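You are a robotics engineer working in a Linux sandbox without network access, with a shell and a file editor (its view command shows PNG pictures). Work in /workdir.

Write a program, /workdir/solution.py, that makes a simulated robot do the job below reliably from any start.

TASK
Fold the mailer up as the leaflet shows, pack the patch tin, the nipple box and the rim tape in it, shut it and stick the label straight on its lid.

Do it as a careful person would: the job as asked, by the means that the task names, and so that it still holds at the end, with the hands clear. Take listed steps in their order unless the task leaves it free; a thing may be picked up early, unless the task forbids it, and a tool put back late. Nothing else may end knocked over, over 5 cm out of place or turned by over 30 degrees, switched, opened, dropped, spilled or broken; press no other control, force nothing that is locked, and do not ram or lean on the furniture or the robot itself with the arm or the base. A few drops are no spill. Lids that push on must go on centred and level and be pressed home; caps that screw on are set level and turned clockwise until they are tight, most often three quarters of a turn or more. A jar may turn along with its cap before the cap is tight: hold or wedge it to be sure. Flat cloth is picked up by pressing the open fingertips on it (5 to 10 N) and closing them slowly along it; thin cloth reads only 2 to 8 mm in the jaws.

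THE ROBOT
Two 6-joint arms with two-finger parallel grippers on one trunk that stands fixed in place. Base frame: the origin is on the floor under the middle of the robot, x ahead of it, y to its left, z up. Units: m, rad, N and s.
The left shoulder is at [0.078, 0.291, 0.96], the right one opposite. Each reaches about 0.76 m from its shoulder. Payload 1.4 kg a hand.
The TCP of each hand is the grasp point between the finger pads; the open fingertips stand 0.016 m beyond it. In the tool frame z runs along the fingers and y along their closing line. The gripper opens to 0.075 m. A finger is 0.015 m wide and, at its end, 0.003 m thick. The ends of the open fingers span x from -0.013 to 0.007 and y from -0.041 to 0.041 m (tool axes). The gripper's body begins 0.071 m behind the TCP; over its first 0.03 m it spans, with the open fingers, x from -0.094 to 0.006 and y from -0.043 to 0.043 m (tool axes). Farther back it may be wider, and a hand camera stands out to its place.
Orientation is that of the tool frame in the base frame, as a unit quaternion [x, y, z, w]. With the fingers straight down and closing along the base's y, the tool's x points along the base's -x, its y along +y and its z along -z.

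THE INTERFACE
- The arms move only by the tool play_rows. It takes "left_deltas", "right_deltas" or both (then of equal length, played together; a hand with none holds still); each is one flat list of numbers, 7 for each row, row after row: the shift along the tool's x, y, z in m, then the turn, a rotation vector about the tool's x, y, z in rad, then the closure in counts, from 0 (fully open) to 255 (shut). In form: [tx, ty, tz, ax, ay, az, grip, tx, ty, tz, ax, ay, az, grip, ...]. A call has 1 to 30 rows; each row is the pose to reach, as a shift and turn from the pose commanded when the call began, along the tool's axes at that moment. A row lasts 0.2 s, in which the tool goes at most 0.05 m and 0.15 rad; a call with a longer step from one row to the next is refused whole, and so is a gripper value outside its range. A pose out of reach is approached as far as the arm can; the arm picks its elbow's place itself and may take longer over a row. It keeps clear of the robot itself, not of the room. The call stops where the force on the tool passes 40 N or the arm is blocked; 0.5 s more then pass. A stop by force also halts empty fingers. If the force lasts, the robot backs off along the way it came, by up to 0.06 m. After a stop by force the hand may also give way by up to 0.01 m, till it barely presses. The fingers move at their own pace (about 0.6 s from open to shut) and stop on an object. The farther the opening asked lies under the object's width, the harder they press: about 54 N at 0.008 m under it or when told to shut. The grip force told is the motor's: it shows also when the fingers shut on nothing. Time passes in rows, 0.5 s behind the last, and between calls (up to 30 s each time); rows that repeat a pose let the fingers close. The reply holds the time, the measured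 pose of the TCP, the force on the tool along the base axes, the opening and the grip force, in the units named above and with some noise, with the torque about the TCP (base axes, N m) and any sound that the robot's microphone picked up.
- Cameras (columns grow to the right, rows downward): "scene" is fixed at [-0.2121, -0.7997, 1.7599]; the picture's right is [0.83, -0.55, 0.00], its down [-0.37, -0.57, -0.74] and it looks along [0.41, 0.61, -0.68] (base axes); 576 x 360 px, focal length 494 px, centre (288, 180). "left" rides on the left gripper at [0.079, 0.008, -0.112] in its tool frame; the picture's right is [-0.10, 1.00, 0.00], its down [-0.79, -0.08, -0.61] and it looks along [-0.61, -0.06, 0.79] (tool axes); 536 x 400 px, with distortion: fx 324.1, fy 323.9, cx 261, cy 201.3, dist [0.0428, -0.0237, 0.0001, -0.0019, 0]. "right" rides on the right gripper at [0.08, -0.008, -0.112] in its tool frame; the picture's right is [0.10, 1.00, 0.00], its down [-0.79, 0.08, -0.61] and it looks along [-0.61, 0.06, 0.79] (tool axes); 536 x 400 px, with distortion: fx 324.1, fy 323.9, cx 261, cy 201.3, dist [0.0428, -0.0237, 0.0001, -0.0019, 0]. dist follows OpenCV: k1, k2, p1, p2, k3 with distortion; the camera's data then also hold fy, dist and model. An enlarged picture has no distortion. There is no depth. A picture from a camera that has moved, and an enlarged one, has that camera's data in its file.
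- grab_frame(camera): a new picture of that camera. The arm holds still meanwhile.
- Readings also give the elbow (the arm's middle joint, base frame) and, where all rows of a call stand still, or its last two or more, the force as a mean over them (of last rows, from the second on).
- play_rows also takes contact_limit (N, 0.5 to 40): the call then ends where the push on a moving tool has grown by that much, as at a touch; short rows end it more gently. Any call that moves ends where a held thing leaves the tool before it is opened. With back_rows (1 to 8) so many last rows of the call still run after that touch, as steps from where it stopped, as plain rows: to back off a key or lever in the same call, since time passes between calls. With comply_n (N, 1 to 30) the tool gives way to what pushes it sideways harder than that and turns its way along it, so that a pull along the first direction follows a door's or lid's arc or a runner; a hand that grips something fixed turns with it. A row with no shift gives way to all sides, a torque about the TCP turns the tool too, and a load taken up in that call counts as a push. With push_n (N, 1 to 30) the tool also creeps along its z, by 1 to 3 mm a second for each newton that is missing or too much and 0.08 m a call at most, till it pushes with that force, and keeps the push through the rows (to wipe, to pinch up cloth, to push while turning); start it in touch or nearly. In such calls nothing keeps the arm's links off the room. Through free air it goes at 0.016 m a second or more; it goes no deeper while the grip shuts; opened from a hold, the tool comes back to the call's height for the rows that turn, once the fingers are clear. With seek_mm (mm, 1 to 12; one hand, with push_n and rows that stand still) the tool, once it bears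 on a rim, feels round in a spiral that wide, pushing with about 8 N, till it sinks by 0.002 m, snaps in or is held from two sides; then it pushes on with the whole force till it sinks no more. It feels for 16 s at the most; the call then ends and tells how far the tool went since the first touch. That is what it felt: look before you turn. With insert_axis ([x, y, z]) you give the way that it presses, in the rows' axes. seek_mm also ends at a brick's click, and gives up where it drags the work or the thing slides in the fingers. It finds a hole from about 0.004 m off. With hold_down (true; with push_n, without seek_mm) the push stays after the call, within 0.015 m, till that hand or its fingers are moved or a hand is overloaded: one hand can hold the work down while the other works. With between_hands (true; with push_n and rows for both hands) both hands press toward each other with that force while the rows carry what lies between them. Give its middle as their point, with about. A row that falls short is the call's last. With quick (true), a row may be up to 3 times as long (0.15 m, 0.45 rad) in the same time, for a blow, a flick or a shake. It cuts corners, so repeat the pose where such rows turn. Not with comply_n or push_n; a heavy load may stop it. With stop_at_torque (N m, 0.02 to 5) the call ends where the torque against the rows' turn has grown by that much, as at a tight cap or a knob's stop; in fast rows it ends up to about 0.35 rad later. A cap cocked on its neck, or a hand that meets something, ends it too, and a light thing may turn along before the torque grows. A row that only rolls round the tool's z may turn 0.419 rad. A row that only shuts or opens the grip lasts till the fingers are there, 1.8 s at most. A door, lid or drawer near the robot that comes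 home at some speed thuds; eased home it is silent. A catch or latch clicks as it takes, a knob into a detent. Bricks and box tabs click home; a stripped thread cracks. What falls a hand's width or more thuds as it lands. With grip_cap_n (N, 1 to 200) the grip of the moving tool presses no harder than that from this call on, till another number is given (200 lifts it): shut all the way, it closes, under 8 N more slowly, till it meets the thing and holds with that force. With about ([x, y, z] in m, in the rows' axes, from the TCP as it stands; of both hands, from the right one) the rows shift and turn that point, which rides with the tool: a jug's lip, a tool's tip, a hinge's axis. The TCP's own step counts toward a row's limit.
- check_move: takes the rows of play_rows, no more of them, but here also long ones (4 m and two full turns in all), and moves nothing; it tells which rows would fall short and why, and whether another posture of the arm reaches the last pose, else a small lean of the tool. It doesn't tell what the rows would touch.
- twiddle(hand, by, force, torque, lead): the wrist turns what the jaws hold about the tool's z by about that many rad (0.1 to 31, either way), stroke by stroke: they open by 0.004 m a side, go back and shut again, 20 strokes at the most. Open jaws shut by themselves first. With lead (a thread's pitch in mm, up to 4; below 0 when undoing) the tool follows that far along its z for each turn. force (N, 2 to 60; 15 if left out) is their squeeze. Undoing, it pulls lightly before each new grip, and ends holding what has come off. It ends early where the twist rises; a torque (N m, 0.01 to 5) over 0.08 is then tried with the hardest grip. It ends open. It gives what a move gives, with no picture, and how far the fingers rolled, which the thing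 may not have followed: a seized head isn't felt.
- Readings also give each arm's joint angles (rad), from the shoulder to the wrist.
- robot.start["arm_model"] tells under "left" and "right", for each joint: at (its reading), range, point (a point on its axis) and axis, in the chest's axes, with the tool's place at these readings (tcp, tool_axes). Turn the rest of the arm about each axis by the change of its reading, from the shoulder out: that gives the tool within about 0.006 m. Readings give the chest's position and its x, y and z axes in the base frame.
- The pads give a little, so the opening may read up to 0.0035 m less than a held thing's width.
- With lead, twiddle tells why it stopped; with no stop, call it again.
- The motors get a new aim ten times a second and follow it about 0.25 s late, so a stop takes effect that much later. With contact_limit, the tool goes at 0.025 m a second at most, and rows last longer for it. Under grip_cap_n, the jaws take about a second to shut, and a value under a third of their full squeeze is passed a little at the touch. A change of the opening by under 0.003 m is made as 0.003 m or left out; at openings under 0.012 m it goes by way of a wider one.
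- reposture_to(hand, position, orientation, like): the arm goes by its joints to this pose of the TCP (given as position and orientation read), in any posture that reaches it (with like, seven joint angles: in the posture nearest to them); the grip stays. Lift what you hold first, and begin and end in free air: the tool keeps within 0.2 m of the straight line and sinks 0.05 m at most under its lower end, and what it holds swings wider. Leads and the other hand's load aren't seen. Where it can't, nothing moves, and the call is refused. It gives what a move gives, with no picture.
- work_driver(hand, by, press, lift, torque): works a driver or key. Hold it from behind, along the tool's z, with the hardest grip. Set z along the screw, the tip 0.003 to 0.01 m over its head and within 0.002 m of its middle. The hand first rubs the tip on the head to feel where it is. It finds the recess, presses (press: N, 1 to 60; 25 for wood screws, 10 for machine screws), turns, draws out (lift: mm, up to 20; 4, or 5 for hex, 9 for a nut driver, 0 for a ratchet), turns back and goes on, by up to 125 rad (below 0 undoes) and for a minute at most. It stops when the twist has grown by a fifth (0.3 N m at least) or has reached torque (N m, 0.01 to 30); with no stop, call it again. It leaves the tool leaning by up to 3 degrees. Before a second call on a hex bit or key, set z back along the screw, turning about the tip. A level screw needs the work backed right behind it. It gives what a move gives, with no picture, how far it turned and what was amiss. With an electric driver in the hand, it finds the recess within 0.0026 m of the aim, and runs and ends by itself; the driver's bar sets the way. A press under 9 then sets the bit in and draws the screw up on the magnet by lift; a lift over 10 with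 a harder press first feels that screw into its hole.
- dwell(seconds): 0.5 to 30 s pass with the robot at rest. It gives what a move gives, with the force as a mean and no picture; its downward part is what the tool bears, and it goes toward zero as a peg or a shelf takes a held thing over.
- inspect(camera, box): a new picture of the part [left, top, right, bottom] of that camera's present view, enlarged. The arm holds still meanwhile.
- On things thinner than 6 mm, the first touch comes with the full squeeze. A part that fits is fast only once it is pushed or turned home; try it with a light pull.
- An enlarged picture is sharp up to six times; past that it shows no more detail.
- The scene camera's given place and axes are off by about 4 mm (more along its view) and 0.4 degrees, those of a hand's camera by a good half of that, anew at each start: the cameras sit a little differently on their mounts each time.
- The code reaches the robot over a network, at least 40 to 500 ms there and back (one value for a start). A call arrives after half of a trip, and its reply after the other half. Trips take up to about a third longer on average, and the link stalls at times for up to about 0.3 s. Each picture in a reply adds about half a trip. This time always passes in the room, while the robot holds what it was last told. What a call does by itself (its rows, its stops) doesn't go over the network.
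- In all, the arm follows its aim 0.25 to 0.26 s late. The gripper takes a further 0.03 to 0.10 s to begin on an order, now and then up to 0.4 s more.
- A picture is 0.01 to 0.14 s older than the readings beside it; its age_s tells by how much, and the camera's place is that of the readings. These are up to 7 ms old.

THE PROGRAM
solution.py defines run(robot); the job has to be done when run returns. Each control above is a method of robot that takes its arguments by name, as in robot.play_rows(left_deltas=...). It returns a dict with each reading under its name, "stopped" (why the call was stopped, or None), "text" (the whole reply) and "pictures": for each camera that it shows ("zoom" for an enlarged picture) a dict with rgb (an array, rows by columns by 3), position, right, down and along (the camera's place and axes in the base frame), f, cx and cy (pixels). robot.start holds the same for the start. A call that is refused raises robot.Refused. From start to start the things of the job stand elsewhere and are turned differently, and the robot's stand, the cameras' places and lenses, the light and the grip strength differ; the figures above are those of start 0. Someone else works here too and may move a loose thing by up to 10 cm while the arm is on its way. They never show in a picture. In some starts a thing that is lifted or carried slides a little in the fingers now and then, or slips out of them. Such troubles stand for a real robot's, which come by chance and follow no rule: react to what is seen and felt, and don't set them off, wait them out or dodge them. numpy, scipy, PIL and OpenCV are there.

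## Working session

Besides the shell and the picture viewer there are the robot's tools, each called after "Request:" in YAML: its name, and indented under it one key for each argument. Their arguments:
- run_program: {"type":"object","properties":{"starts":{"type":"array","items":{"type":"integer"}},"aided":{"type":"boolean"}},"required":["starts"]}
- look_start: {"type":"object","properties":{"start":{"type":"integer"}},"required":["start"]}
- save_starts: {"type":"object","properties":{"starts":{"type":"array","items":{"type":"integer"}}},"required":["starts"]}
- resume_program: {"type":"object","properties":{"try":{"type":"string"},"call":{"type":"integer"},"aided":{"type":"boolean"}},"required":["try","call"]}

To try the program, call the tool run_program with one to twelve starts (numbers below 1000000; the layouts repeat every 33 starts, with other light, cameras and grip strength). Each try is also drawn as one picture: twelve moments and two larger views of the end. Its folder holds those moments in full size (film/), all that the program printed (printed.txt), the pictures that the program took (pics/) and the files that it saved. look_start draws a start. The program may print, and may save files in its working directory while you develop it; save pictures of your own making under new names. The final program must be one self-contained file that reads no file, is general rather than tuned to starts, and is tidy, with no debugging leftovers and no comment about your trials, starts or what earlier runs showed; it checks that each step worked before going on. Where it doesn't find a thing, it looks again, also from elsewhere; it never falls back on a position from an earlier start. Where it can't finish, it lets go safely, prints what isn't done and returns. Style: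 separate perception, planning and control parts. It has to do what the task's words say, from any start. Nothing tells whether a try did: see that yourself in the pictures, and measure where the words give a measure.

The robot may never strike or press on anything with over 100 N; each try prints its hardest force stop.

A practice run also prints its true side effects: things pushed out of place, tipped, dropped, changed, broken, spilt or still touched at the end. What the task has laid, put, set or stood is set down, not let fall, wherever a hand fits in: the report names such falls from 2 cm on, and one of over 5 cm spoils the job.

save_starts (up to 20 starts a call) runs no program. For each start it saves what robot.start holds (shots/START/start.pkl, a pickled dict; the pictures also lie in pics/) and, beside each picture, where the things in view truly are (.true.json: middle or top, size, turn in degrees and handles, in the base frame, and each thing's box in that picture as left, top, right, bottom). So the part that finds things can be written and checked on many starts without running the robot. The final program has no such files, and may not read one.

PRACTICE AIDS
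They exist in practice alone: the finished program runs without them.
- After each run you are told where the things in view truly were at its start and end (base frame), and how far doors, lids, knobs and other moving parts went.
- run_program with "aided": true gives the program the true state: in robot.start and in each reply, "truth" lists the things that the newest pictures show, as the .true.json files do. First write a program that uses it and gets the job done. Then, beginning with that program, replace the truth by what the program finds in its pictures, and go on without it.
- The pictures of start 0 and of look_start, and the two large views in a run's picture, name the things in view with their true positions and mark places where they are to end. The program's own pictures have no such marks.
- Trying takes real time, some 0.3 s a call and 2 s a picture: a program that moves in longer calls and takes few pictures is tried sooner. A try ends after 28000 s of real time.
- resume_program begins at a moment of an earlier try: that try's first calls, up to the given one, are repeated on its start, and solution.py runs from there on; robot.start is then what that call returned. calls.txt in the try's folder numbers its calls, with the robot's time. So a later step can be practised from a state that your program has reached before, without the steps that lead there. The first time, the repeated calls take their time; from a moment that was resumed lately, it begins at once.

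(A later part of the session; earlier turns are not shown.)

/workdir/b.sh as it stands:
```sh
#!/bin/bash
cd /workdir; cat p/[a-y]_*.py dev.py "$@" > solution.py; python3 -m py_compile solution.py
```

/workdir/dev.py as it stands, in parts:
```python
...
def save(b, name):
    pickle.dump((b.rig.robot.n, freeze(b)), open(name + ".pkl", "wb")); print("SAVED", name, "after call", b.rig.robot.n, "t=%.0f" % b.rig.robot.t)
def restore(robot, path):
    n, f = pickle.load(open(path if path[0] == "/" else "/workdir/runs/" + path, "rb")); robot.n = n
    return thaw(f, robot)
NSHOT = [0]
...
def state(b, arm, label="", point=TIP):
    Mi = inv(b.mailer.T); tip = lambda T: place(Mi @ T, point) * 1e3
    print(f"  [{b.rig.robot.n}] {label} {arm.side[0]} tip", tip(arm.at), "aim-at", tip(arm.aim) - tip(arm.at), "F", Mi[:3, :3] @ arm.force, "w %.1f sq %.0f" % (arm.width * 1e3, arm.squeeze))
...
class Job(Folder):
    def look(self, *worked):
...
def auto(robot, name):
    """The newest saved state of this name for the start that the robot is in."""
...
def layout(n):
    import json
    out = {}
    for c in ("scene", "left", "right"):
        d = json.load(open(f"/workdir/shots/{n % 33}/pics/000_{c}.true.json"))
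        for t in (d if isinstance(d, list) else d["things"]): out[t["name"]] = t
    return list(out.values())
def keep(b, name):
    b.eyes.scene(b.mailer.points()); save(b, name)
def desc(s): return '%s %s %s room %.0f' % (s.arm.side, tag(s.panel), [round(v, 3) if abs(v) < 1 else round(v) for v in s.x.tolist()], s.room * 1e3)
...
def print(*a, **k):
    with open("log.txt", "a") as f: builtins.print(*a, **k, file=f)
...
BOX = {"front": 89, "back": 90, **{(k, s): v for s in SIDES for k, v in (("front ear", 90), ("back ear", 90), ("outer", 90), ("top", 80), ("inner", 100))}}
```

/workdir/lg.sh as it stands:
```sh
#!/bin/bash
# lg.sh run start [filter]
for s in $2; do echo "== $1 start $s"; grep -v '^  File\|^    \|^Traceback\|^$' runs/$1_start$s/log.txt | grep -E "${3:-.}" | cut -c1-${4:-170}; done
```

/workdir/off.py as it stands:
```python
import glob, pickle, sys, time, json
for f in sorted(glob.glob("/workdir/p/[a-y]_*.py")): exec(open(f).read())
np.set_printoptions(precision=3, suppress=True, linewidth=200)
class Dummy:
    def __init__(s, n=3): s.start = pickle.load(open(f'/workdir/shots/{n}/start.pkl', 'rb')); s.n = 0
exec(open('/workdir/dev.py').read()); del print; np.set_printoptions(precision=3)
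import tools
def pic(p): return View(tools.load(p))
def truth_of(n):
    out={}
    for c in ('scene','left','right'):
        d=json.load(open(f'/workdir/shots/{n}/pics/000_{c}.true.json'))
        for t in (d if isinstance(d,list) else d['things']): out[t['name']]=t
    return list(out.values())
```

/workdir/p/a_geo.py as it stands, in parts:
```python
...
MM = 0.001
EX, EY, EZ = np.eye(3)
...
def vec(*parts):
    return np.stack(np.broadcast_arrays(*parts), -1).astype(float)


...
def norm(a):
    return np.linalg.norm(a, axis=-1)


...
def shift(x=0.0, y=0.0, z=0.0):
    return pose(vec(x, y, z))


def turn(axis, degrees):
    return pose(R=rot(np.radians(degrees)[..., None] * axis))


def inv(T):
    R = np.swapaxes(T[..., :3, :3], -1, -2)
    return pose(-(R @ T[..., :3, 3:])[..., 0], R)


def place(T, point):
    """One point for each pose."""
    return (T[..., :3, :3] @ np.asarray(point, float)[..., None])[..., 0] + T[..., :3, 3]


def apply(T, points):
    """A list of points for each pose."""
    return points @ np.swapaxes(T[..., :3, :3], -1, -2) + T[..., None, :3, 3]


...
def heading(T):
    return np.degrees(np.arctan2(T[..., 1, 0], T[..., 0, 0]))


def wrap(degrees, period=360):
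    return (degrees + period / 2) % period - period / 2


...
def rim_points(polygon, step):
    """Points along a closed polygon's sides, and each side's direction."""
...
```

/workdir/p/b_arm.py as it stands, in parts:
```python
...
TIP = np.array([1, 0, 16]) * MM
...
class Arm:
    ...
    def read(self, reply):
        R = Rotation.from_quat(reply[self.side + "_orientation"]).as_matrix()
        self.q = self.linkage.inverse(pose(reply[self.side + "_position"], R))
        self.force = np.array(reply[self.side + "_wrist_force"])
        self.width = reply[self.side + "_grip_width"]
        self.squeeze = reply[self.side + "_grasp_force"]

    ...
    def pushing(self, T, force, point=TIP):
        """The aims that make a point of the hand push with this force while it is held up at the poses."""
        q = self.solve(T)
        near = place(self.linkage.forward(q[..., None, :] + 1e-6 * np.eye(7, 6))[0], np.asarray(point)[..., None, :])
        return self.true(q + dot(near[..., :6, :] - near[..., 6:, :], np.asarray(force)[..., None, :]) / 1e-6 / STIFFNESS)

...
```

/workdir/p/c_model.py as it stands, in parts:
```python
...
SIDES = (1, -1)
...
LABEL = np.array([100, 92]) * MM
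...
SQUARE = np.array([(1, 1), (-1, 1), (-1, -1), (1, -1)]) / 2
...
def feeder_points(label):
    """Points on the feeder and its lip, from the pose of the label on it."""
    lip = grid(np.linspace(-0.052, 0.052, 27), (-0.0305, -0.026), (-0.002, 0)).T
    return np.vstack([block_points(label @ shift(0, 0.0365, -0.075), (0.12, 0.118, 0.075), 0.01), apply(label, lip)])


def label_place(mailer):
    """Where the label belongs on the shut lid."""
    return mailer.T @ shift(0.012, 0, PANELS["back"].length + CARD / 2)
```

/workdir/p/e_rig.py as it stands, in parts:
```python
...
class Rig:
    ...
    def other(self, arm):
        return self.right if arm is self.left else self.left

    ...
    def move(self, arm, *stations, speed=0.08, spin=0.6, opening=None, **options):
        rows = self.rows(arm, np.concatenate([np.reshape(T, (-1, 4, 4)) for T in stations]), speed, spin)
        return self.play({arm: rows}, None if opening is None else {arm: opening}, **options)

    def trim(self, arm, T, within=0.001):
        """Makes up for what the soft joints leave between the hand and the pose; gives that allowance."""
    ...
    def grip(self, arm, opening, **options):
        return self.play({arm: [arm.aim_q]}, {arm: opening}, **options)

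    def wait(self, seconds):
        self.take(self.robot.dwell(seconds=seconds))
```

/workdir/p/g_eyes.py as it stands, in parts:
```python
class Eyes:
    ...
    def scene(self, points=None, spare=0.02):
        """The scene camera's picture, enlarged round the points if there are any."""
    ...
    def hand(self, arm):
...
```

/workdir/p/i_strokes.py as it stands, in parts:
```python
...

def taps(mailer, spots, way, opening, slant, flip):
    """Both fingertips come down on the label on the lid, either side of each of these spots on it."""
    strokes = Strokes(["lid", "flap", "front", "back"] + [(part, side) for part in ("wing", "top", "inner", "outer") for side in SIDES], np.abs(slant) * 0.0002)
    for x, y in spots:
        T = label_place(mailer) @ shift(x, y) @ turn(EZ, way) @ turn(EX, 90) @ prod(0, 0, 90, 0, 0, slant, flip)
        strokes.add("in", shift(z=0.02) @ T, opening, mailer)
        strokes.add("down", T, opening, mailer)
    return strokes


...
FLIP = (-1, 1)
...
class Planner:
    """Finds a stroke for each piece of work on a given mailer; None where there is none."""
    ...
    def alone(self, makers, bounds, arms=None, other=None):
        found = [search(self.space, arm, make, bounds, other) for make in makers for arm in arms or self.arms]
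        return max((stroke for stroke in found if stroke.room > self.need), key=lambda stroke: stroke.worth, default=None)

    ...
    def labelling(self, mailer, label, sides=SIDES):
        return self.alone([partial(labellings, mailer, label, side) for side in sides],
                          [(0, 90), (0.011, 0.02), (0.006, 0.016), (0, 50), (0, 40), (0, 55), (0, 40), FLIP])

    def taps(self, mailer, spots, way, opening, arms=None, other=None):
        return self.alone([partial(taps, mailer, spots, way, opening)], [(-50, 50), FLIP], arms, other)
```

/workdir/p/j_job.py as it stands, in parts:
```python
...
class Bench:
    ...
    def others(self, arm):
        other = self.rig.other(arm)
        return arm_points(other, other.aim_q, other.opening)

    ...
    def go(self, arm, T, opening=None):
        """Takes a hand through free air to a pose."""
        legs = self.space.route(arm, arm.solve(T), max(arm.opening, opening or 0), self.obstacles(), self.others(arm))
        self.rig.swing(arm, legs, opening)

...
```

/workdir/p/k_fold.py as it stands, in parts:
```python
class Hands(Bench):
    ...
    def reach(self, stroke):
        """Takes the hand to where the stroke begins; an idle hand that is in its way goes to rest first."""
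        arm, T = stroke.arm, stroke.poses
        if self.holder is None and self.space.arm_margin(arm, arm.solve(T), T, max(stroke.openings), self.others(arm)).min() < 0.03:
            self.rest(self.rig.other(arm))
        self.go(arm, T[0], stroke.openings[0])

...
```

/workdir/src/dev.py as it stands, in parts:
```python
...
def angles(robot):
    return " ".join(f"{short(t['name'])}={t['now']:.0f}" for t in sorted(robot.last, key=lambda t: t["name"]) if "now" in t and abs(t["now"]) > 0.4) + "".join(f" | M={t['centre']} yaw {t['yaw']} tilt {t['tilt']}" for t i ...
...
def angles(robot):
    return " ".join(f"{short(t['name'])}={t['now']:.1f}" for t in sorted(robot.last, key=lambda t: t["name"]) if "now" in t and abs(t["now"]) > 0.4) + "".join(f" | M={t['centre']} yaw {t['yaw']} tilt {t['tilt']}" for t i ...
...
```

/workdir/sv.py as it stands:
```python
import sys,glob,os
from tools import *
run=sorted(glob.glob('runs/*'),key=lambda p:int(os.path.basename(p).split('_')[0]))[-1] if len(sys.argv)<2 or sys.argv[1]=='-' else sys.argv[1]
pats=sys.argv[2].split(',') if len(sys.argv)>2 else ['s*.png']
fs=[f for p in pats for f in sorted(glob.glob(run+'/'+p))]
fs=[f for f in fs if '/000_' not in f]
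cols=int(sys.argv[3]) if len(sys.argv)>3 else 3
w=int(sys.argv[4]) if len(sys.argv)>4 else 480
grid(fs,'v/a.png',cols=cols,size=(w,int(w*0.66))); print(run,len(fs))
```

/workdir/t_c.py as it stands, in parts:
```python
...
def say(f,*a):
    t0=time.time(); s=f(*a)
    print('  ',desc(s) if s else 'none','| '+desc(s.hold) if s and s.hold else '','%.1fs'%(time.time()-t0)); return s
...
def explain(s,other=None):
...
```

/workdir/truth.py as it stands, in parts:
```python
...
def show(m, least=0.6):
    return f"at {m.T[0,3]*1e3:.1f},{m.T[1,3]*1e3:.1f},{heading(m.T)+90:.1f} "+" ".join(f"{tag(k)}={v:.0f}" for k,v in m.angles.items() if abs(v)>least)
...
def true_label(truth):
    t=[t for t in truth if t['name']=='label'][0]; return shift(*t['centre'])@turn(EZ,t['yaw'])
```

```bash
cd /workdir && cat > x/m7.py <<'EOF'

def lshot(b, label, P, arm=None, w=0.09):
    NSHOT[0] += 1
    v = b.eyes.hand(arm) if arm else b.eyes.scene(P[None], w)
    cv2.imwrite(f"s{NSHOT[0]:02d}_{label}.png", v.rgb[:, :, ::-1])
    t = [t for t in b.rig.robot.last if t["name"] == "label"]
    if t and not arm:
        t = t[0]; Mi = inv(b.mailer.T)
        print("  ", label, place(Mi, t["centre"]) * 1e3, "yaw %.1f" % wrap(t["yaw"] - heading(b.mailer.T)), t["tilt"], t["foot_top_z"], [x["now"] for x in b.rig.robot.last if x["name"].endswith("lid") and "now" in x])
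@guarded
def run(robot):
    b = auto(robot, "tucked"); rig = b.rig; L, R = rig.arms
    b.mailer.angles.update(BOX); b.mailer.angles.update({"lid": 90, "flap": 90})
    lab = true_label(layout(b.start_no)); b.space.things["feeder"] = feeder_points(lab)
    s = b.planner.labelling(b.mailer, lab, [-1]); print(desc(s)); A = s.arm; B = rig.other(A)
    def both(name, hand=True):
        state(b, A, name)
        if hand: lshot(b, name, None, A)
        lshot(b, name, place(A.at, TIP), w=0.11)
    b.reach(s); rig.trim(A, s["in"][0], 0.001); both("in")
    rig.move(A, s["take"][0], speed=0.03); off = rig.trim(A, s["take"][0]); both("take")
    rig.grip(A, 0, grip_cap_n=30); rig.wait(1); both("shut")
    for k, T in enumerate(s["peel"]):
        rig.move(A, off @ T, speed=0.02, spin=0.2); both("peel%d" % k, k > 1)
        if A.force[2] < -14: return
    keep(b, "peeled")
    A.load = apply(inv(s["lay"][-1]) @ label_place(b.mailer), vec(*rim_points(SQUARE * LABEL, 0.02)[0].T, 0))
    b.go(A, s["above"][0]); A.load = None
    off = rig.trim(A, s["above"][0]); both("above"); lshot(b, "aboveB", None, B)
    rig.move(A, off @ s["above"][1], speed=0.03); off = rig.trim(A, s["above"][1]); both("near"); lshot(b, "nearB", None, B)
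    keep(b, "near")
    for k, T in enumerate(s["lay"]):
        rig.move(A, off @ T, speed=0.02, spin=0.2); off = rig.trim(A, T); both("lay%d" % k); 
    lshot(b, "layB", None, B)
    keep(b, "laid")
    rig.grip(A, 0.008); both("open")
    rig.move(A, off @ s["out"], speed=0.02); both("out")
    b.look(); lshot(b, "end", place(b.mailer.T, [0, 0, 0.07]))
    keep(b, "left")
EOF
./b.sh x/m7.py && cat > t_i.py <<'EOF'
exec(open('/workdir/t_c.py').read())
b=restore(Dummy(),'055_start15/tucked.pkl'); PL=b.planner=Planner(b.space,b.rig.arms)
b.mailer.angles.update(BOX); b.mailer.angles.update({"lid": 90, "flap": 90}); print(show(b.mailer), b.space.things.keys())
lab = true_label(layout(15)); b.space.things["feeder"] = feeder_points(lab); print(lab[:3,3], heading(lab))
for side in SIDES: s=say(PL.labelling,b.mailer,lab,[side]); explain(s)
EOF
python3 t_i.py
```

```text
at 378.2,-117.8,-1.6 front=89 back=90 lid=90 flap=90 feR=90 beR=90 wR=89 oR=90 tR=80 iR=100 feL=90 beL=90 wL=90 oL=90 tL=80 iL=100 dict_keys(['tray', 'feeder'])
[0.332 0.328 0.805] -92.99999999999999
   right None [55, 0.013, 0.009, 25, 22, 15, 19, 0.948] room 7  2.6s
    right None [55, 0.013, 0.009, 25, 22, 15, 19, 0.948] room 7 cost 0.009 ['feeder@take1 7', 'lid@open13 7', 'flap@open13 9', 'own@in0 9']
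   left None [50, 0.012, 0.008, 28, 11, 24, 18, -0.485] room 8  1.4s
    left None [50, 0.012, 0.008, 28, 11, 24, 18, -0.485] room 8 cost 0.008 ['feeder@take2 8', 'own@in0 9', 'lid@open13 10', 'flap@open13 12']
```

Request:
resume_program:
  try: "055_start15"
  call: 621
  aided: true

```text
start 15: the program ran to its end; ended at 1227 s after 57 calls; force stops 0; side effects: post label is still touched; picture: runs/067_start15/film.png
truly, at the start (base frame, m): mailer middle [0.409, -0.049, 0.731], turned -115.0 degrees; patch tin middle [0.408, -0.476, 0.742], turned -153.0 degrees; mailer inside top [0.413, -0.051, 0.733], turned -115.0 degrees; nipple box middle [0.379, -0.41, 0.742], turned -162.0 degrees; rim tape middle [0.354, -0.34, 0.742], turned -157.0 degrees; label middle [0.332, 0.328, 0.805], turned -93.0 degrees; blue nipple driver middle [0.412, 0.49, 0.796], turned -90.0 degrees; label feeder middle [0.369, 0.326, 0.767], turned -93.0 degrees; driver holder middle [0.41, 0.49, 0.753], turned -90.0 degrees; mailer right inner wall middle [0.323, -0.234, 0.731], turned to 0.0 degrees (shut 90.0, open 0.0); spares tray middle [0.38, -0.407, 0.736], turned -157.0 degrees; mailer right wall top middle [0.339, -0.199, 0.731], turned to 0.0 degrees (shut 90.0, open 0.0); plug rack middle [0.285, 0.53, 0.741], turned -90.0 degrees; mailer right outer wall middle [0.356, -0.163, 0.731], turned to -0.0 degrees (shut 90.0, open 0.0); mailer right back ear middle [0.446, -0.188, 0.731], turned to 0.0 degrees (shut 90.0, open 0.0); mailer right front ear middle [0.28, -0.11, 0.731], turned to -0.0 degrees (shut 90.0, open 0.0)
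truly, at the end (base frame, m): mailer middle [0.377, -0.118, 0.731], turned -91.0 degrees; label middle [0.334, 0.146, 0.881], turned 103.0 degrees; mailer right wall top middle [0.375, -0.203, 0.805], turned to 78.6 degrees (shut 90.0, open 0.0); mailer left wall top middle [0.378, -0.033, 0.805], turned to 78.7 degrees (shut 90.0, open 0.0); mailer right front ear middle [0.343, -0.203, 0.767], turned to 89.5 degrees (shut 90.0, open 0.0); mailer right lid wing middle [0.377, -0.195, 0.775], turned to 89.2 degrees (shut 90.0, open 0.0); mailer right outer wall middle [0.375, -0.207, 0.768], turned to 89.7 degrees (shut 90.0, open 0.0); mailer right inner wall middle [0.375, -0.199, 0.77], turned to 100.7 degrees (shut 90.0, open 0.0); label feeder middle [0.369, 0.326, 0.767], turned -93.0 degrees; mailer left outer wall middle [0.378, -0.03, 0.768], turned to 89.7 degrees (shut 90.0, open 0.0); mailer left inner wall middle [0.378, -0.037, 0.77], turned to 100.6 degrees (shut 90.0, open 0.0); mailer lid middle [0.377, -0.118, 0.802], turned to 91.3 degrees (shut 90.0, open 0.0); spares tray middle [0.38, -0.407, 0.736], turned -157.0 degrees; mailer front wall middle [0.32, -0.117, 0.768], turned to 89.4 degrees (shut 90.0, open 0.0); mailer tuck flap middle [0.323, -0.117, 0.767], turned to 88.3 degrees (shut 90.0, open 0.0); mailer back wall middle [0.433, -0.119, 0.768], turned to 90.9 degrees (shut 90.0, open 0.0)
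truly, parts that move: mailer right inner wall turns from 90 (shut) to 0 (open) degrees: 0 at the start, 0 to 100.7 on the way, 100.7 at the end; mailer right wall top turns from 90 (shut) to 0 (open) degrees: 0 at the start, 0 to 78.6 on the way, 78.6 at the end; mailer right outer wall turns from 90 (shut) to 0 (open) degrees: -0 at the start, -0 to 89.7 on the way, 89.7 at the end; mailer right back ear turns from 90 (shut) to 0 (open) degrees: 0 at the start, 0 to 0 on the way, 0 at the end; mailer right front ear turns from 90 (shut) to 0 (open) degrees: -0 at the start, -0 to 89.5 on the way, 89.5 at the end; mailer right lid wing turns from 90 (shut) to 0 (open) degrees: 89.2 at the start, 89.2 to 89.2 on the way, 89.2 at the end; mailer left wall top turns from 90 (shut) to 0 (open) degrees: 78.7 at the start, 78.7 to 78.7 on the way, 78.7 at the end; mailer left outer wall turns from 90 (shut) to 0 (open) degrees: 89.7 at the start, 89.7 to 89.7 on the way, 89.7 at the end
real 103 s, cpu 7 s
```

```bash
cd /workdir && ./lg.sh 067 15 . 200; ls runs/067_start15; python3 sv.py runs/067_start15 's*.png' 5 380
```

```text
== 067 start 15
from /workdir/runs/055_start15/tucked.pkl
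left None [50, 0.012, 0.008, 28, 11, 24, 18, -0.485] room 8
  [622] in l tip [-504.6 -112.4   88.9] aim-at [ 0.1  0.6 -0.7] F [ 1.1 -1.5  1.5] w 40.2 sq 0
   in [-444.3  -58.5   73.5] yaw -1.4 0 [0.804, 0.806] [91.5]
  [626] take l tip [-481.   -93.    88.4] aim-at [-0.2  0.8  0.3] F [ 2.1 -0.6  1.6] w 40.2 sq 0
   take [-444.3  -58.5   73.5] yaw -1.4 0 [0.804, 0.806] [91.5]
  [630] shut l tip [-480.2  -93.7   90.7] aim-at [-1.   1.5 -2. ] F [ 0.2 -0.3  0.7] w 0.0 sq 39
   shut [-443.3  -58.5   83.5] yaw -1.4 0 [0.804, 0.826] []
  [633] peel0 l tip [-478.4  -92.9   93.5] aim-at [ 0.2  0.6 -0.6] F [-3.6 -0.1  0.6] w 0.0 sq 39
   peel0 [-444.3  -57.5   86.5] yaw -1.4 0 [0.805, 0.831] []
  [635] peel1 l tip [-475.2  -92.7   97.6] aim-at [ 0.4  0.3 -0. ] F [-1.7  1.3 -1.7] w 0.0 sq 39
   peel1 [-442.3  -57.5   89.5] yaw -1.4 3 [0.805, 0.837] []
  [637] peel2 l tip [-474.1  -91.9  135. ] aim-at [-0.7 -0.7 -0.4] F [-2.1  1.1 -1.5] w 0.0 sq 39
   peel2 [-449.4  -55.7  107.5] yaw -0.4 33 [0.805, 0.874] []
  [640] peel3 l tip [-474.5  -91.6  174.1] aim-at [-0.4 -1.1  0.5] F [-0.8  0.7 -1.1] w 0.0 sq 39
   peel3 [-456.2  -61.8  129.5] yaw -7.4 54 [0.809, 0.913] [91.5]
SAVED peeled after call 643 t=1193
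  [646] above l tip [-11.6 -31.1 184. ] aim-at [-0.6  0.6  1.7] F [ 0.2 -0.4 -1.1] w 0.4 sq 39
   above [  1.3  -4.2 153.5] yaw -5.4 46 [0.841, 0.928] [91.5]
  [651] near l tip [-12.  -30.8 145.7] aim-at [-0.1  0.3  0.7] F [1.1 0.3 1.9] w 0.4 sq 39
   near [  1.3  -4.2 116.5] yaw -4.4 45 [0.805, 0.891] [91.5]
SAVED near after call 655 t=1203
  [656] lay0 l tip [-12.5 -31.4 133.5] aim-at [0.5 0.8 1. ] F [0.1 0.7 0.6] w 0.4 sq 40
   lay0 [  2.3  -1.1 110.5] yaw -2.4 37 [0.805, 0.878] [91.5]
  [659] lay1 l tip [-17.2 -32.8 111.6] aim-at [-0.2 -0.2  0.8] F [ 0.6 -0.6  1.6] w 0.4 sq 39
   lay1 [-0.8 -0.2 99.5] yaw 0.6 24 [0.806, 0.857] [91.4]
  [662] lay2 l tip [-22.1 -36.   89.7] aim-at [-0.8  0.4  0.7] F [ 0.8 -0.8  1.2] w 0.4 sq 39
   lay2 [-3.7 -1.3 88.5] yaw 1.6 9 [0.804, 0.835] [91.4]
SAVED laid after call 666 t=1212
  [667] open l tip [-21.9 -36.1  89.9] aim-at [-1.   0.5  0.5] F [ 0.1 -0.6  0.1] w 8.6 sq 0
   open [-4.7 -2.3 86.5] yaw 1.6 9 [0.804, 0.831] [91.4]
  [670] out l tip [-45.9 -56.8 105.5] aim-at [0.2 0.7 1.6] F [ 1.1  0.8 -1.6] w 8.6 sq 0
   out [-30.1 -24.   93.5] yaw 1.6 19 [0.804, 0.847] [91.4]
[676] t=1222 s30: at 378.6,-117.0,-1.4 front=89 back=92 lid=92 flap=86 feR=90 beR=90 wR=89 oR=89 tR=79 iR=100 feL=90 beL=90 wL=90 oL=90 tL=66 iL=65 0.71 WRONG tL=79 iL=101
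   end [-261.9  -50.8  149.5] yaw -165.6 90 [0.814, 0.949] [91.3]
SAVED left after call 678 t=1222
calls.txt
film
film.png
laid.pkl
left.pkl
log.txt
near.pkl
peeled.pkl
pics
printed.txt
s01_in.png
s02_in.png
s03_take.png
s04_take.png
s05_shut.png
s06_shut.png
s07_peel0.png
s08_peel1.png
s09_peel2.png
s10_peel2.png
s11_peel3.png
s12_peel3.png
s13_above.png
s14_above.png
s15_aboveB.png
s16_near.png
s17_near.png
s18_nearB.png
s19_lay0.png
s20_lay0.png
s21_lay1.png
s22_lay1.png
s23_lay2.png
s24_lay2.png
s25_layB.png
s26_open.png
s27_open.png
s28_out.png
s29_out.png
s30_look.look
s30_look.png
s31_end.png
solution.py
runs/067_start15 31
```

View /workdir/v/a.png

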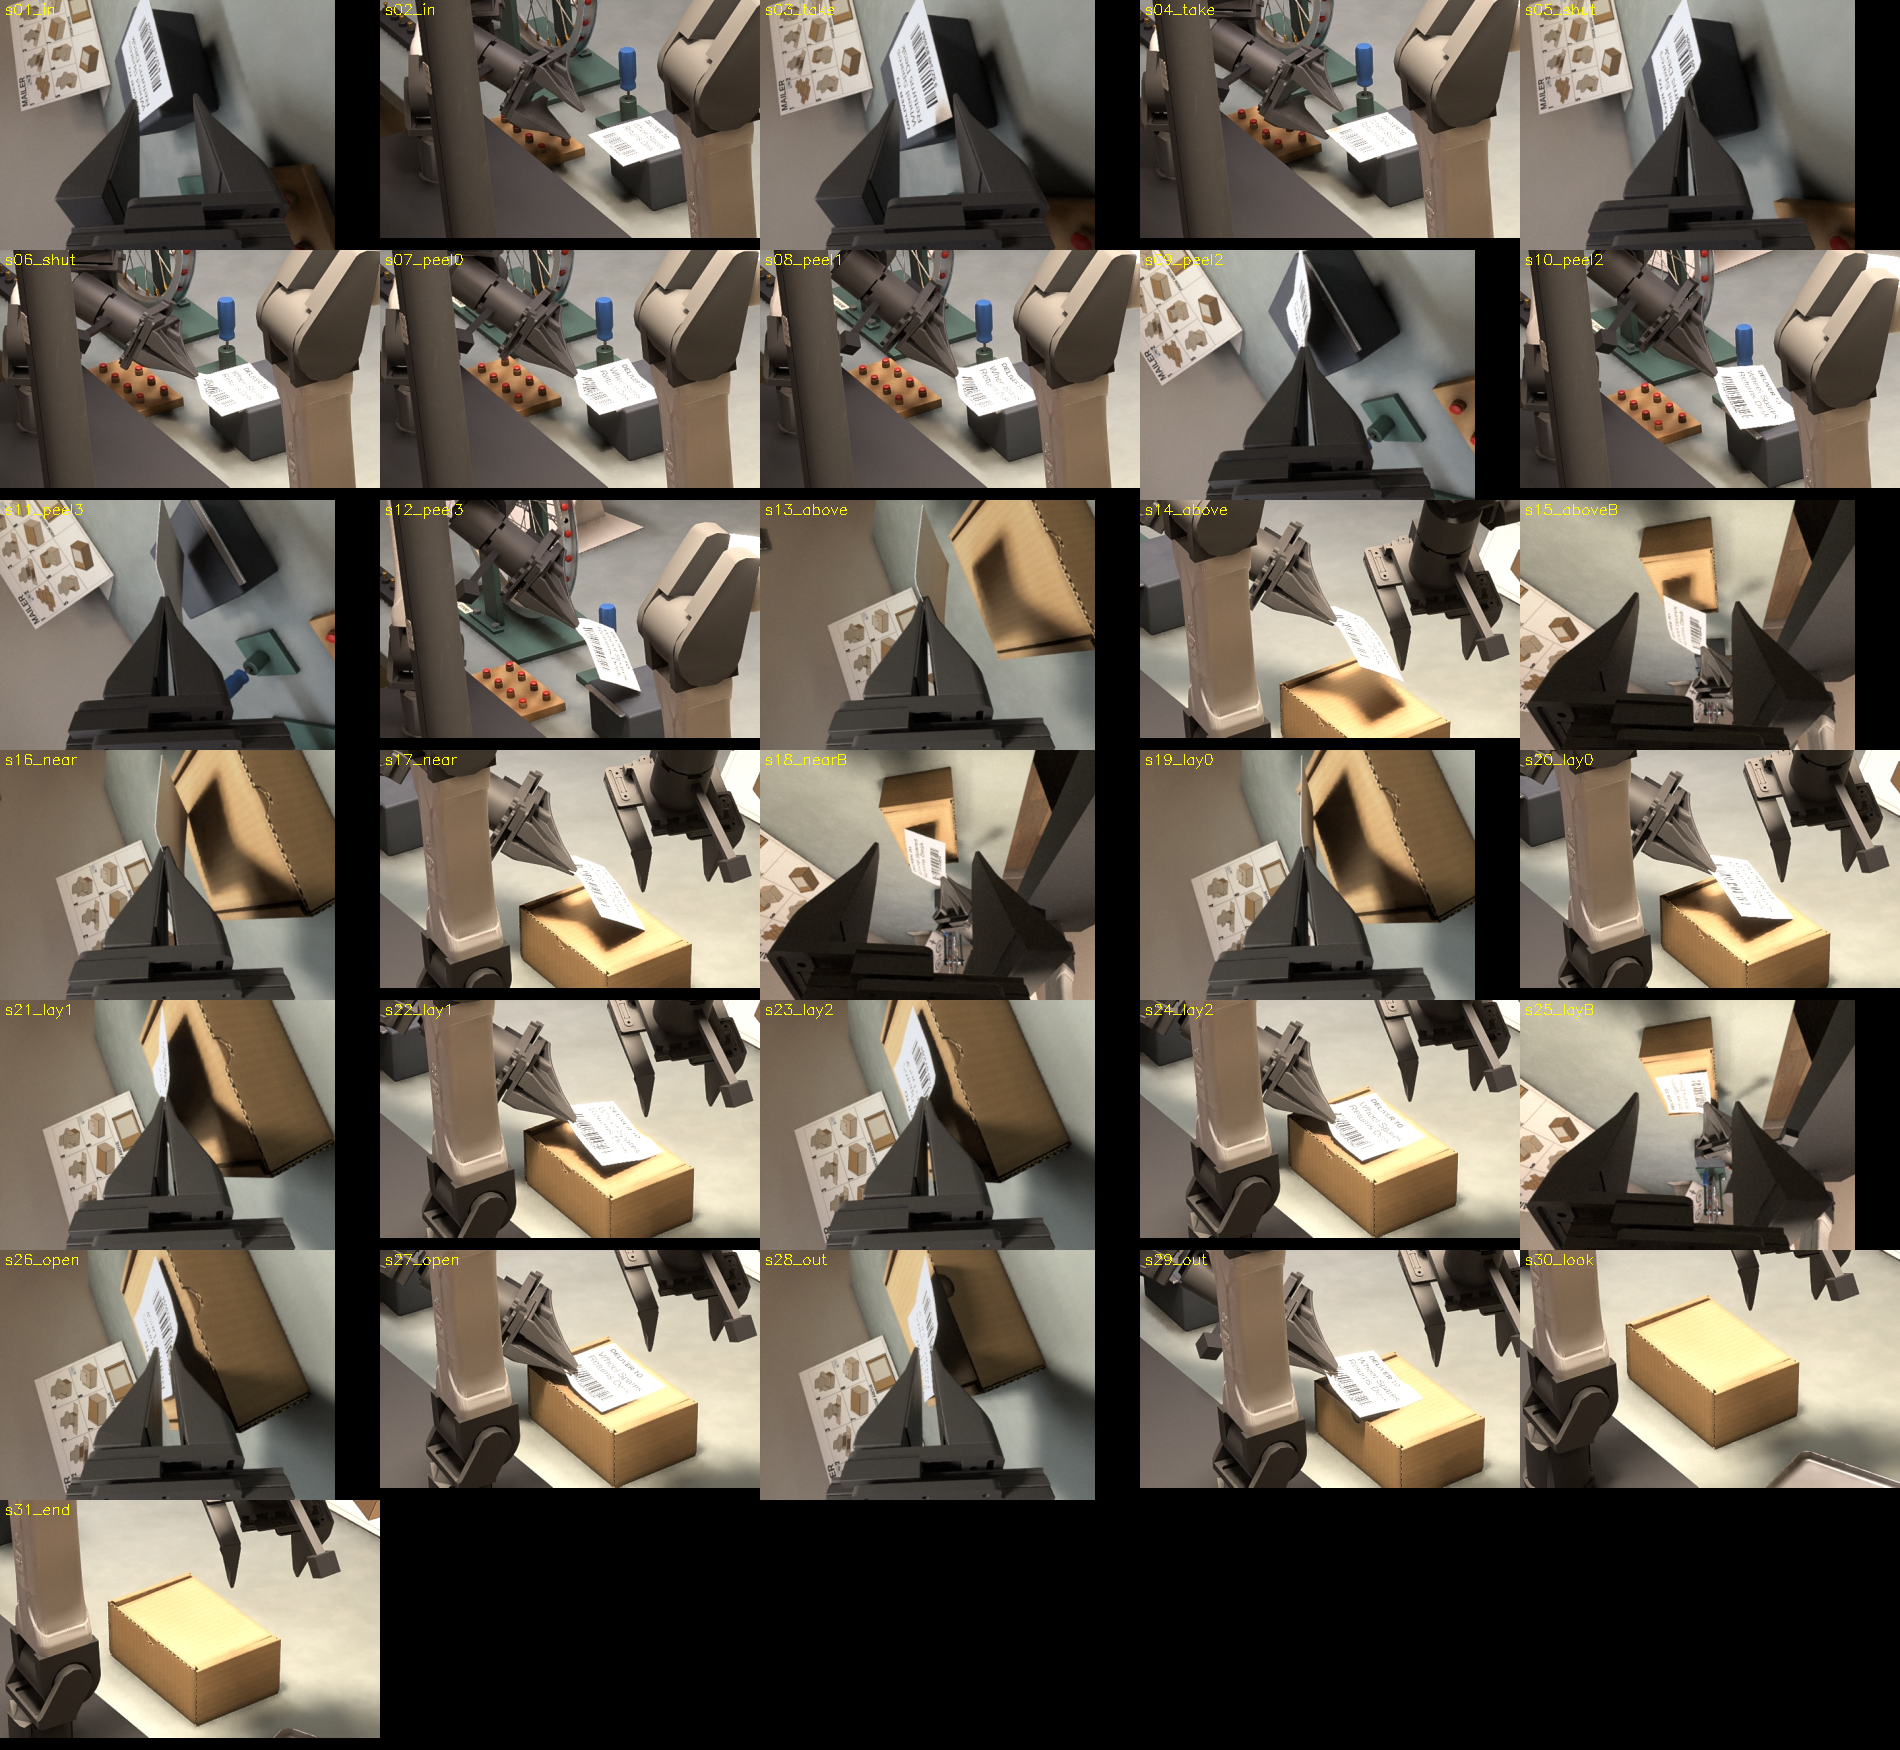

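```bash
cd /workdir && python3 sv.py runs/067_start15 's06*,s12*,s14*,s17*,s24*,s27*' 3 620
```

```text
runs/067_start15 6
```

View /workdir/v/a.png

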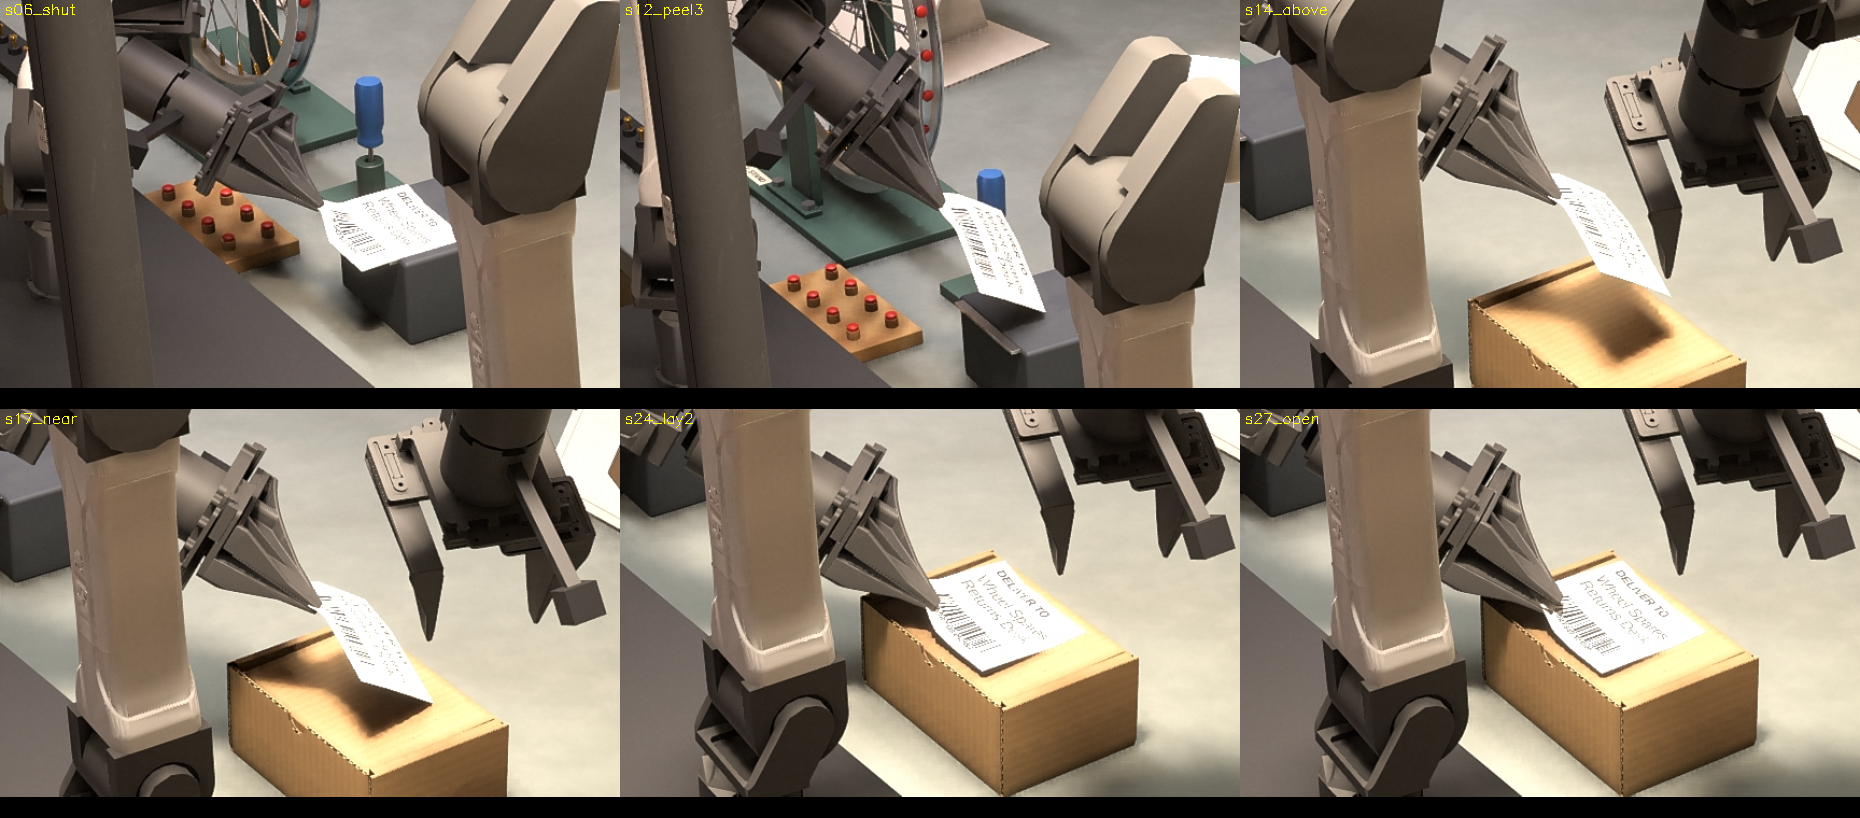

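```bash
cd /workdir && python3 - <<'EOF'
import re
s=open('p/i_strokes.py').read()
s=s.replace('''def taps(mailer, spots, way, opening, slant, flip):''','''def taps(mailer, label, spots, way, opening, slant, flip):''')
s=s.replace('''T = label_place(mailer) @ shift(x, y) @ turn(EZ, way)''','''T = label @ shift(x, y) @ turn(EZ, way)''')
s=s.replace('''    def taps(self, mailer, spots, way, opening, arms=None, other=None):
        return self.alone([partial(taps, mailer, spots, way, opening)], [(-50, 50), FLIP], arms, other)''','''    def taps(self, mailer, label, spots, way, opening, arms=None, other=None):
        return self.alone([partial(taps, mailer, label, spots, way, opening)], [(-50, 50), FLIP], arms, other)''')
open('p/i_strokes.py','w').write(s)
EOF
sed -n 1,9p x/m7.py > x/lsh.py
cat > x/m8.py <<'EOF'
@guarded
def run(robot):
    b = auto(robot, "laid"); rig = b.rig; A, B = rig.arms
    lab = b.mailer.T @ shift(-0.004, -0.001, 0.0743) @ turn(EZ, 1.6)
    def both(name, hand=True):
        state(b, A, name); state(b, B, name)
        if hand: lshot(b, name, None, A)
        lshot(b, name, lab[:3, 3], w=0.11)
    def tap(s, force):
        arm = s.arm; print(desc(s)); b.reach(s)
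        for a, d in zip(s["in"], s["down"]):
            off = rig.trim(arm, a) if a is not None else 0
            rig.move(arm, off @ d, off @ arm.pushing(d, -force * EZ), speed=0.03); rig.wait(0.5); both("tap", False)
            rig.move(arm, off @ d, off @ a)
    b.holder = A
    s = b.planner.taps(b.mailer, lab, [(0.033, 0)], 90, 0.058, [B], b.others(B)); tap(s, 8)
    both("tapped")
    save(b, "tapped")
    rig.grip(A, 0.008); both("open")
    T = A.aim
    for k in (5, 10, 15, 20, 25, 30, 40):
        rig.move(A, T @ shift(z=-k * MM), speed=0.02); both("out%d" % k, k in (15, 30, 40))
        if norm(A.force) > 15: break
    keep(b, "left")
EOF
./b.sh x/lsh.py x/m8.py && cat > t_i.py <<'EOF'
exec(open('/workdir/t_c.py').read())
b=restore(Dummy(),'067_start15/laid.pkl'); PL=b.planner=Planner(b.space,b.rig.arms); A,B=b.rig.arms
lab = b.mailer.T @ shift(-0.004, -0.001, 0.0743) @ turn(EZ, 1.6)
for a in ([(0.033,0)],90,0.058),([(0,0)],90,0.058),([(0.016,0)],0,0.03),([(0.016,0.03)],0,0.03):
  s=say(PL.taps,b.mailer,lab,*a,[B],b.others(B))
  if s: print([place(inv(lab)@s['down'][0],TIP+[0,k*a[2]/2,0]) for k in SIDES])
EOF
python3 t_i.py
```

```text
   right lid [1, -0.625] room 16  0.5s
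[array([0.033, 0.029, 0.   ]), array([ 0.033, -0.029,  0.   ])]
   none  0.1s
   right lid [-0.003, 0.488] room 5  0.3s
[array([0.001, 0.   , 0.   ]), array([0.031, 0.   , 0.   ])]
   right lid [-0.003, 0.488] room 32  0.3s
[array([0.001, 0.03 , 0.   ]), array([0.031, 0.03 , 0.   ])]
```

Request:
resume_program:
  try: "067_start15"
  call: 666
  aided: true

```text
start 15: the program ran to its end; ended at 1241 s after 31 calls; force stops 0; side effects: post label is still touched; picture: runs/068_start15/film.png
truly, at the start (base frame, m): mailer middle [0.409, -0.049, 0.731], turned -115.0 degrees; patch tin middle [0.408, -0.476, 0.742], turned -153.0 degrees; mailer inside top [0.413, -0.051, 0.733], turned -115.0 degrees; nipple box middle [0.379, -0.41, 0.742], turned -162.0 degrees; rim tape middle [0.354, -0.34, 0.742], turned -157.0 degrees; label middle [0.332, 0.328, 0.805], turned -93.0 degrees; blue nipple driver middle [0.412, 0.49, 0.796], turned -90.0 degrees; label feeder middle [0.369, 0.326, 0.767], turned -93.0 degrees; driver holder middle [0.41, 0.49, 0.753], turned -90.0 degrees; mailer right inner wall middle [0.323, -0.234, 0.731], turned to 0.0 degrees (shut 90.0, open 0.0); spares tray middle [0.38, -0.407, 0.736], turned -157.0 degrees; mailer right wall top middle [0.339, -0.199, 0.731], turned to 0.0 degrees (shut 90.0, open 0.0); plug rack middle [0.285, 0.53, 0.741], turned -90.0 degrees; mailer right outer wall middle [0.356, -0.163, 0.731], turned to -0.0 degrees (shut 90.0, open 0.0); mailer right back ear middle [0.446, -0.188, 0.731], turned to 0.0 degrees (shut 90.0, open 0.0); mailer right front ear middle [0.28, -0.11, 0.731], turned to -0.0 degrees (shut 90.0, open 0.0)
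truly, at the end (base frame, m): mailer middle [0.377, -0.118, 0.731], turned -91.0 degrees; label middle [0.352, -0.083, 0.827], turned -90.0 degrees; mailer lid middle [0.377, -0.118, 0.802], turned to 91.4 degrees (shut 90.0, open 0.0); mailer right wall top middle [0.375, -0.203, 0.805], turned to 78.6 degrees (shut 90.0, open 0.0); mailer right lid wing middle [0.377, -0.195, 0.775], turned to 89.2 degrees (shut 90.0, open 0.0); mailer left wall top middle [0.378, -0.033, 0.805], turned to 78.7 degrees (shut 90.0, open 0.0); mailer right inner wall middle [0.375, -0.199, 0.77], turned to 100.7 degrees (shut 90.0, open 0.0); mailer left front ear middle [0.347, -0.032, 0.767], turned to 89.5 degrees (shut 90.0, open 0.0); mailer right outer wall middle [0.375, -0.207, 0.768], turned to 89.7 degrees (shut 90.0, open 0.0); mailer tuck flap middle [0.323, -0.117, 0.767], turned to 88.3 degrees (shut 90.0, open 0.0); mailer front wall middle [0.32, -0.117, 0.768], turned to 89.4 degrees (shut 90.0, open 0.0); mailer right front ear middle [0.343, -0.203, 0.767], turned to 89.5 degrees (shut 90.0, open 0.0); mailer back wall middle [0.433, -0.119, 0.768], turned to 90.9 degrees (shut 90.0, open 0.0); mailer left lid wing middle [0.38, -0.041, 0.775], turned to 89.9 degrees (shut 90.0, open 0.0); mailer left inner wall middle [0.378, -0.037, 0.77], turned to 100.6 degrees (shut 90.0, open 0.0); mailer left outer wall middle [0.378, -0.03, 0.768], turned to 89.7 degrees (shut 90.0, open 0.0)
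truly, parts that move: mailer right inner wall turns from 90 (shut) to 0 (open) degrees: 0 at the start, 0 to 100.7 on the way, 100.7 at the end; mailer right wall top turns from 90 (shut) to 0 (open) degrees: 0 at the start, 0 to 78.6 on the way, 78.6 at the end; mailer right outer wall turns from 90 (shut) to 0 (open) degrees: -0 at the start, -0 to 89.7 on the way, 89.7 at the end; mailer right back ear turns from 90 (shut) to 0 (open) degrees: 0 at the start, 0 to 0 on the way, 0 at the end; mailer right front ear turns from 90 (shut) to 0 (open) degrees: -0 at the start, -0 to 89.5 on the way, 89.5 at the end; mailer right lid wing turns from 90 (shut) to 0 (open) degrees: 89.2 at the start, 89.2 to 89.2 on the way, 89.2 at the end; mailer left wall top turns from 90 (shut) to 0 (open) degrees: 78.7 at the start, 78.7 to 78.7 on the way, 78.7 at the end; mailer left outer wall turns from 90 (shut) to 0 (open) degrees: 89.7 at the start, 89.7 to 89.7 on the way, 89.7 at the end
real 69 s, cpu 2 s
```

```bash
cd /workdir && ./lg.sh 068 15 . 200;  python3 sv.py runs/068_start15 's*.png' 5 380
```

```text
== 068 start 15
from /workdir/runs/067_start15/laid.pkl
right lid [1, -0.625] room 16
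  [672] tap l tip [-22.2 -35.7  90.2] aim-at [-0.6  0.1  0.3] F [ 0.9 -0.1  0.3] w 0.4 sq 40
  [672] tap r tip [32.1 -2.7 72.3] aim-at [ 7.2 -6.6 -7.5] F [ 0.  -0.7 16.7] w 57.7 sq 0
   tap [-3.7 -1.3 88.5] yaw 0.6 13 [0.804, 0.835] [91.5]
  [674] tapped l tip [-22.2 -35.7  90.1] aim-at [-0.6  0.1  0.4] F [ 0.2 -0.2  1.9] w 0.4 sq 39
  [674] tapped r tip [30.8 -0.7 92.9] aim-at [-0.4  0.5  1.2] F [-0.3 -1.6 -1.3] w 57.7 sq 0
   tapped [-3.7 -1.3 88.5] yaw 1.6 10 [0.804, 0.835] [91.5]
SAVED tapped after call 676 t=1227
  [677] open l tip [-22.1 -35.9  90.3] aim-at [-0.7  0.3  0.2] F [-0.4  0.3 -0.4] w 8.6 sq 0
  [677] open r tip [30.8 -0.2 93.2] aim-at [-0.4 -0.   0.9] F [-0.8  0.2 -0.9] w 57.7 sq 0
   open [-4.7 -2.3 86.5] yaw 1.6 8 [0.804, 0.831] [91.5]
  [680] out5 l tip [-25.8 -38.8  90.4] aim-at [-0.3  0.3  2.4] F [ 1.9  1.6 -3.8] w 8.6 sq 0
  [680] out5 r tip [30.8 -0.2 93.2] aim-at [-0.4 -0.   0.9] F [-0.5 -0.2 -0.7] w 57.7 sq 0
   out5 [-8.6 -5.4 85.5] yaw 2.6 8 [0.804, 0.831] [91.5]
  [682] out10 l tip [-28.9 -41.7  93.5] aim-at [-0.4  0.2  1.7] F [ 0.7  0.8 -2.2] w 8.6 sq 0
  [682] out10 r tip [30.8 -0.2 93.2] aim-at [-0.4 -0.   0.9] F [ 0.4  0.4 -0.5] w 57.7 sq 0
   out10 [-12.6  -7.5  87.5] yaw 2.6 10 [0.804, 0.834] [91.4]
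  [684] out15 l tip [-32.7 -44.7  95.7] aim-at [0.1 0.4 1.9] F [ 1.7  0.9 -2.7] w 8.6 sq 0
  [684] out15 r tip [30.8 -0.2 93.2] aim-at [-0.4 -0.   0.9] F [-0.2 -0.4 -1.1] w 57.7 sq 0
   out15 [-16.5 -10.6  88.5] yaw 2.6 12 [0.804, 0.836] [91.4]
  [687] out20 l tip [-35.8 -48.   97.8] aim-at [-0.   0.7  2.2] F [ 0.8  1.1 -1.7] w 8.6 sq 0
  [687] out20 r tip [30.8 -0.2 93.2] aim-at [-0.4 -0.   0.9] F [ 0.3  0.4 -0.3] w 57.7 sq 0
   out20 [-19.4 -13.7  89.5] yaw 2.6 13 [0.804, 0.838] [91.4]
  [689] out25 l tip [-39.4 -50.  100.3] aim-at [ 0.2 -0.2  2. ] F [ 2.   0.9 -2.4] w 8.6 sq 0
  [689] out25 r tip [30.8 -0.2 93.2] aim-at [-0.4 -0.   0.9] F [-0.3  0.3 -0.8] w 57.7 sq 0
   out25 [-23.3 -16.8  90.5] yaw 1.6 15 [0.804, 0.841] [91.4]
  [691] out30 l tip [-42.4 -53.6 102.5] aim-at [-0.   0.4  2.3] F [ 1.6  0.  -1.7] w 8.6 sq 0
  [691] out30 r tip [30.8 -0.2 93.2] aim-at [-0.4 -0.   0.9] F [-0.5  0.1 -1.2] w 57.7 sq 0
   out30 [-26.2 -20.9  92.5] yaw 1.6 16 [0.804, 0.843] [91.4]
  [694] out40 l tip [-48.8 -59.6 107.8] aim-at [-0.1  0.5  1.7] F [ 1.4  1.1 -2.4] w 8.6 sq 0
  [694] out40 r tip [30.8 -0.2 93.2] aim-at [-0.4 -0.   0.9] F [ 0.4  0.8 -0.9] w 57.7 sq 0
   out40 [-34.  -27.1  95.5] yaw 1.6 20 [0.805, 0.849] [91.4]
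SAVED left after call 697 t=1240
runs/068_start15 15
```

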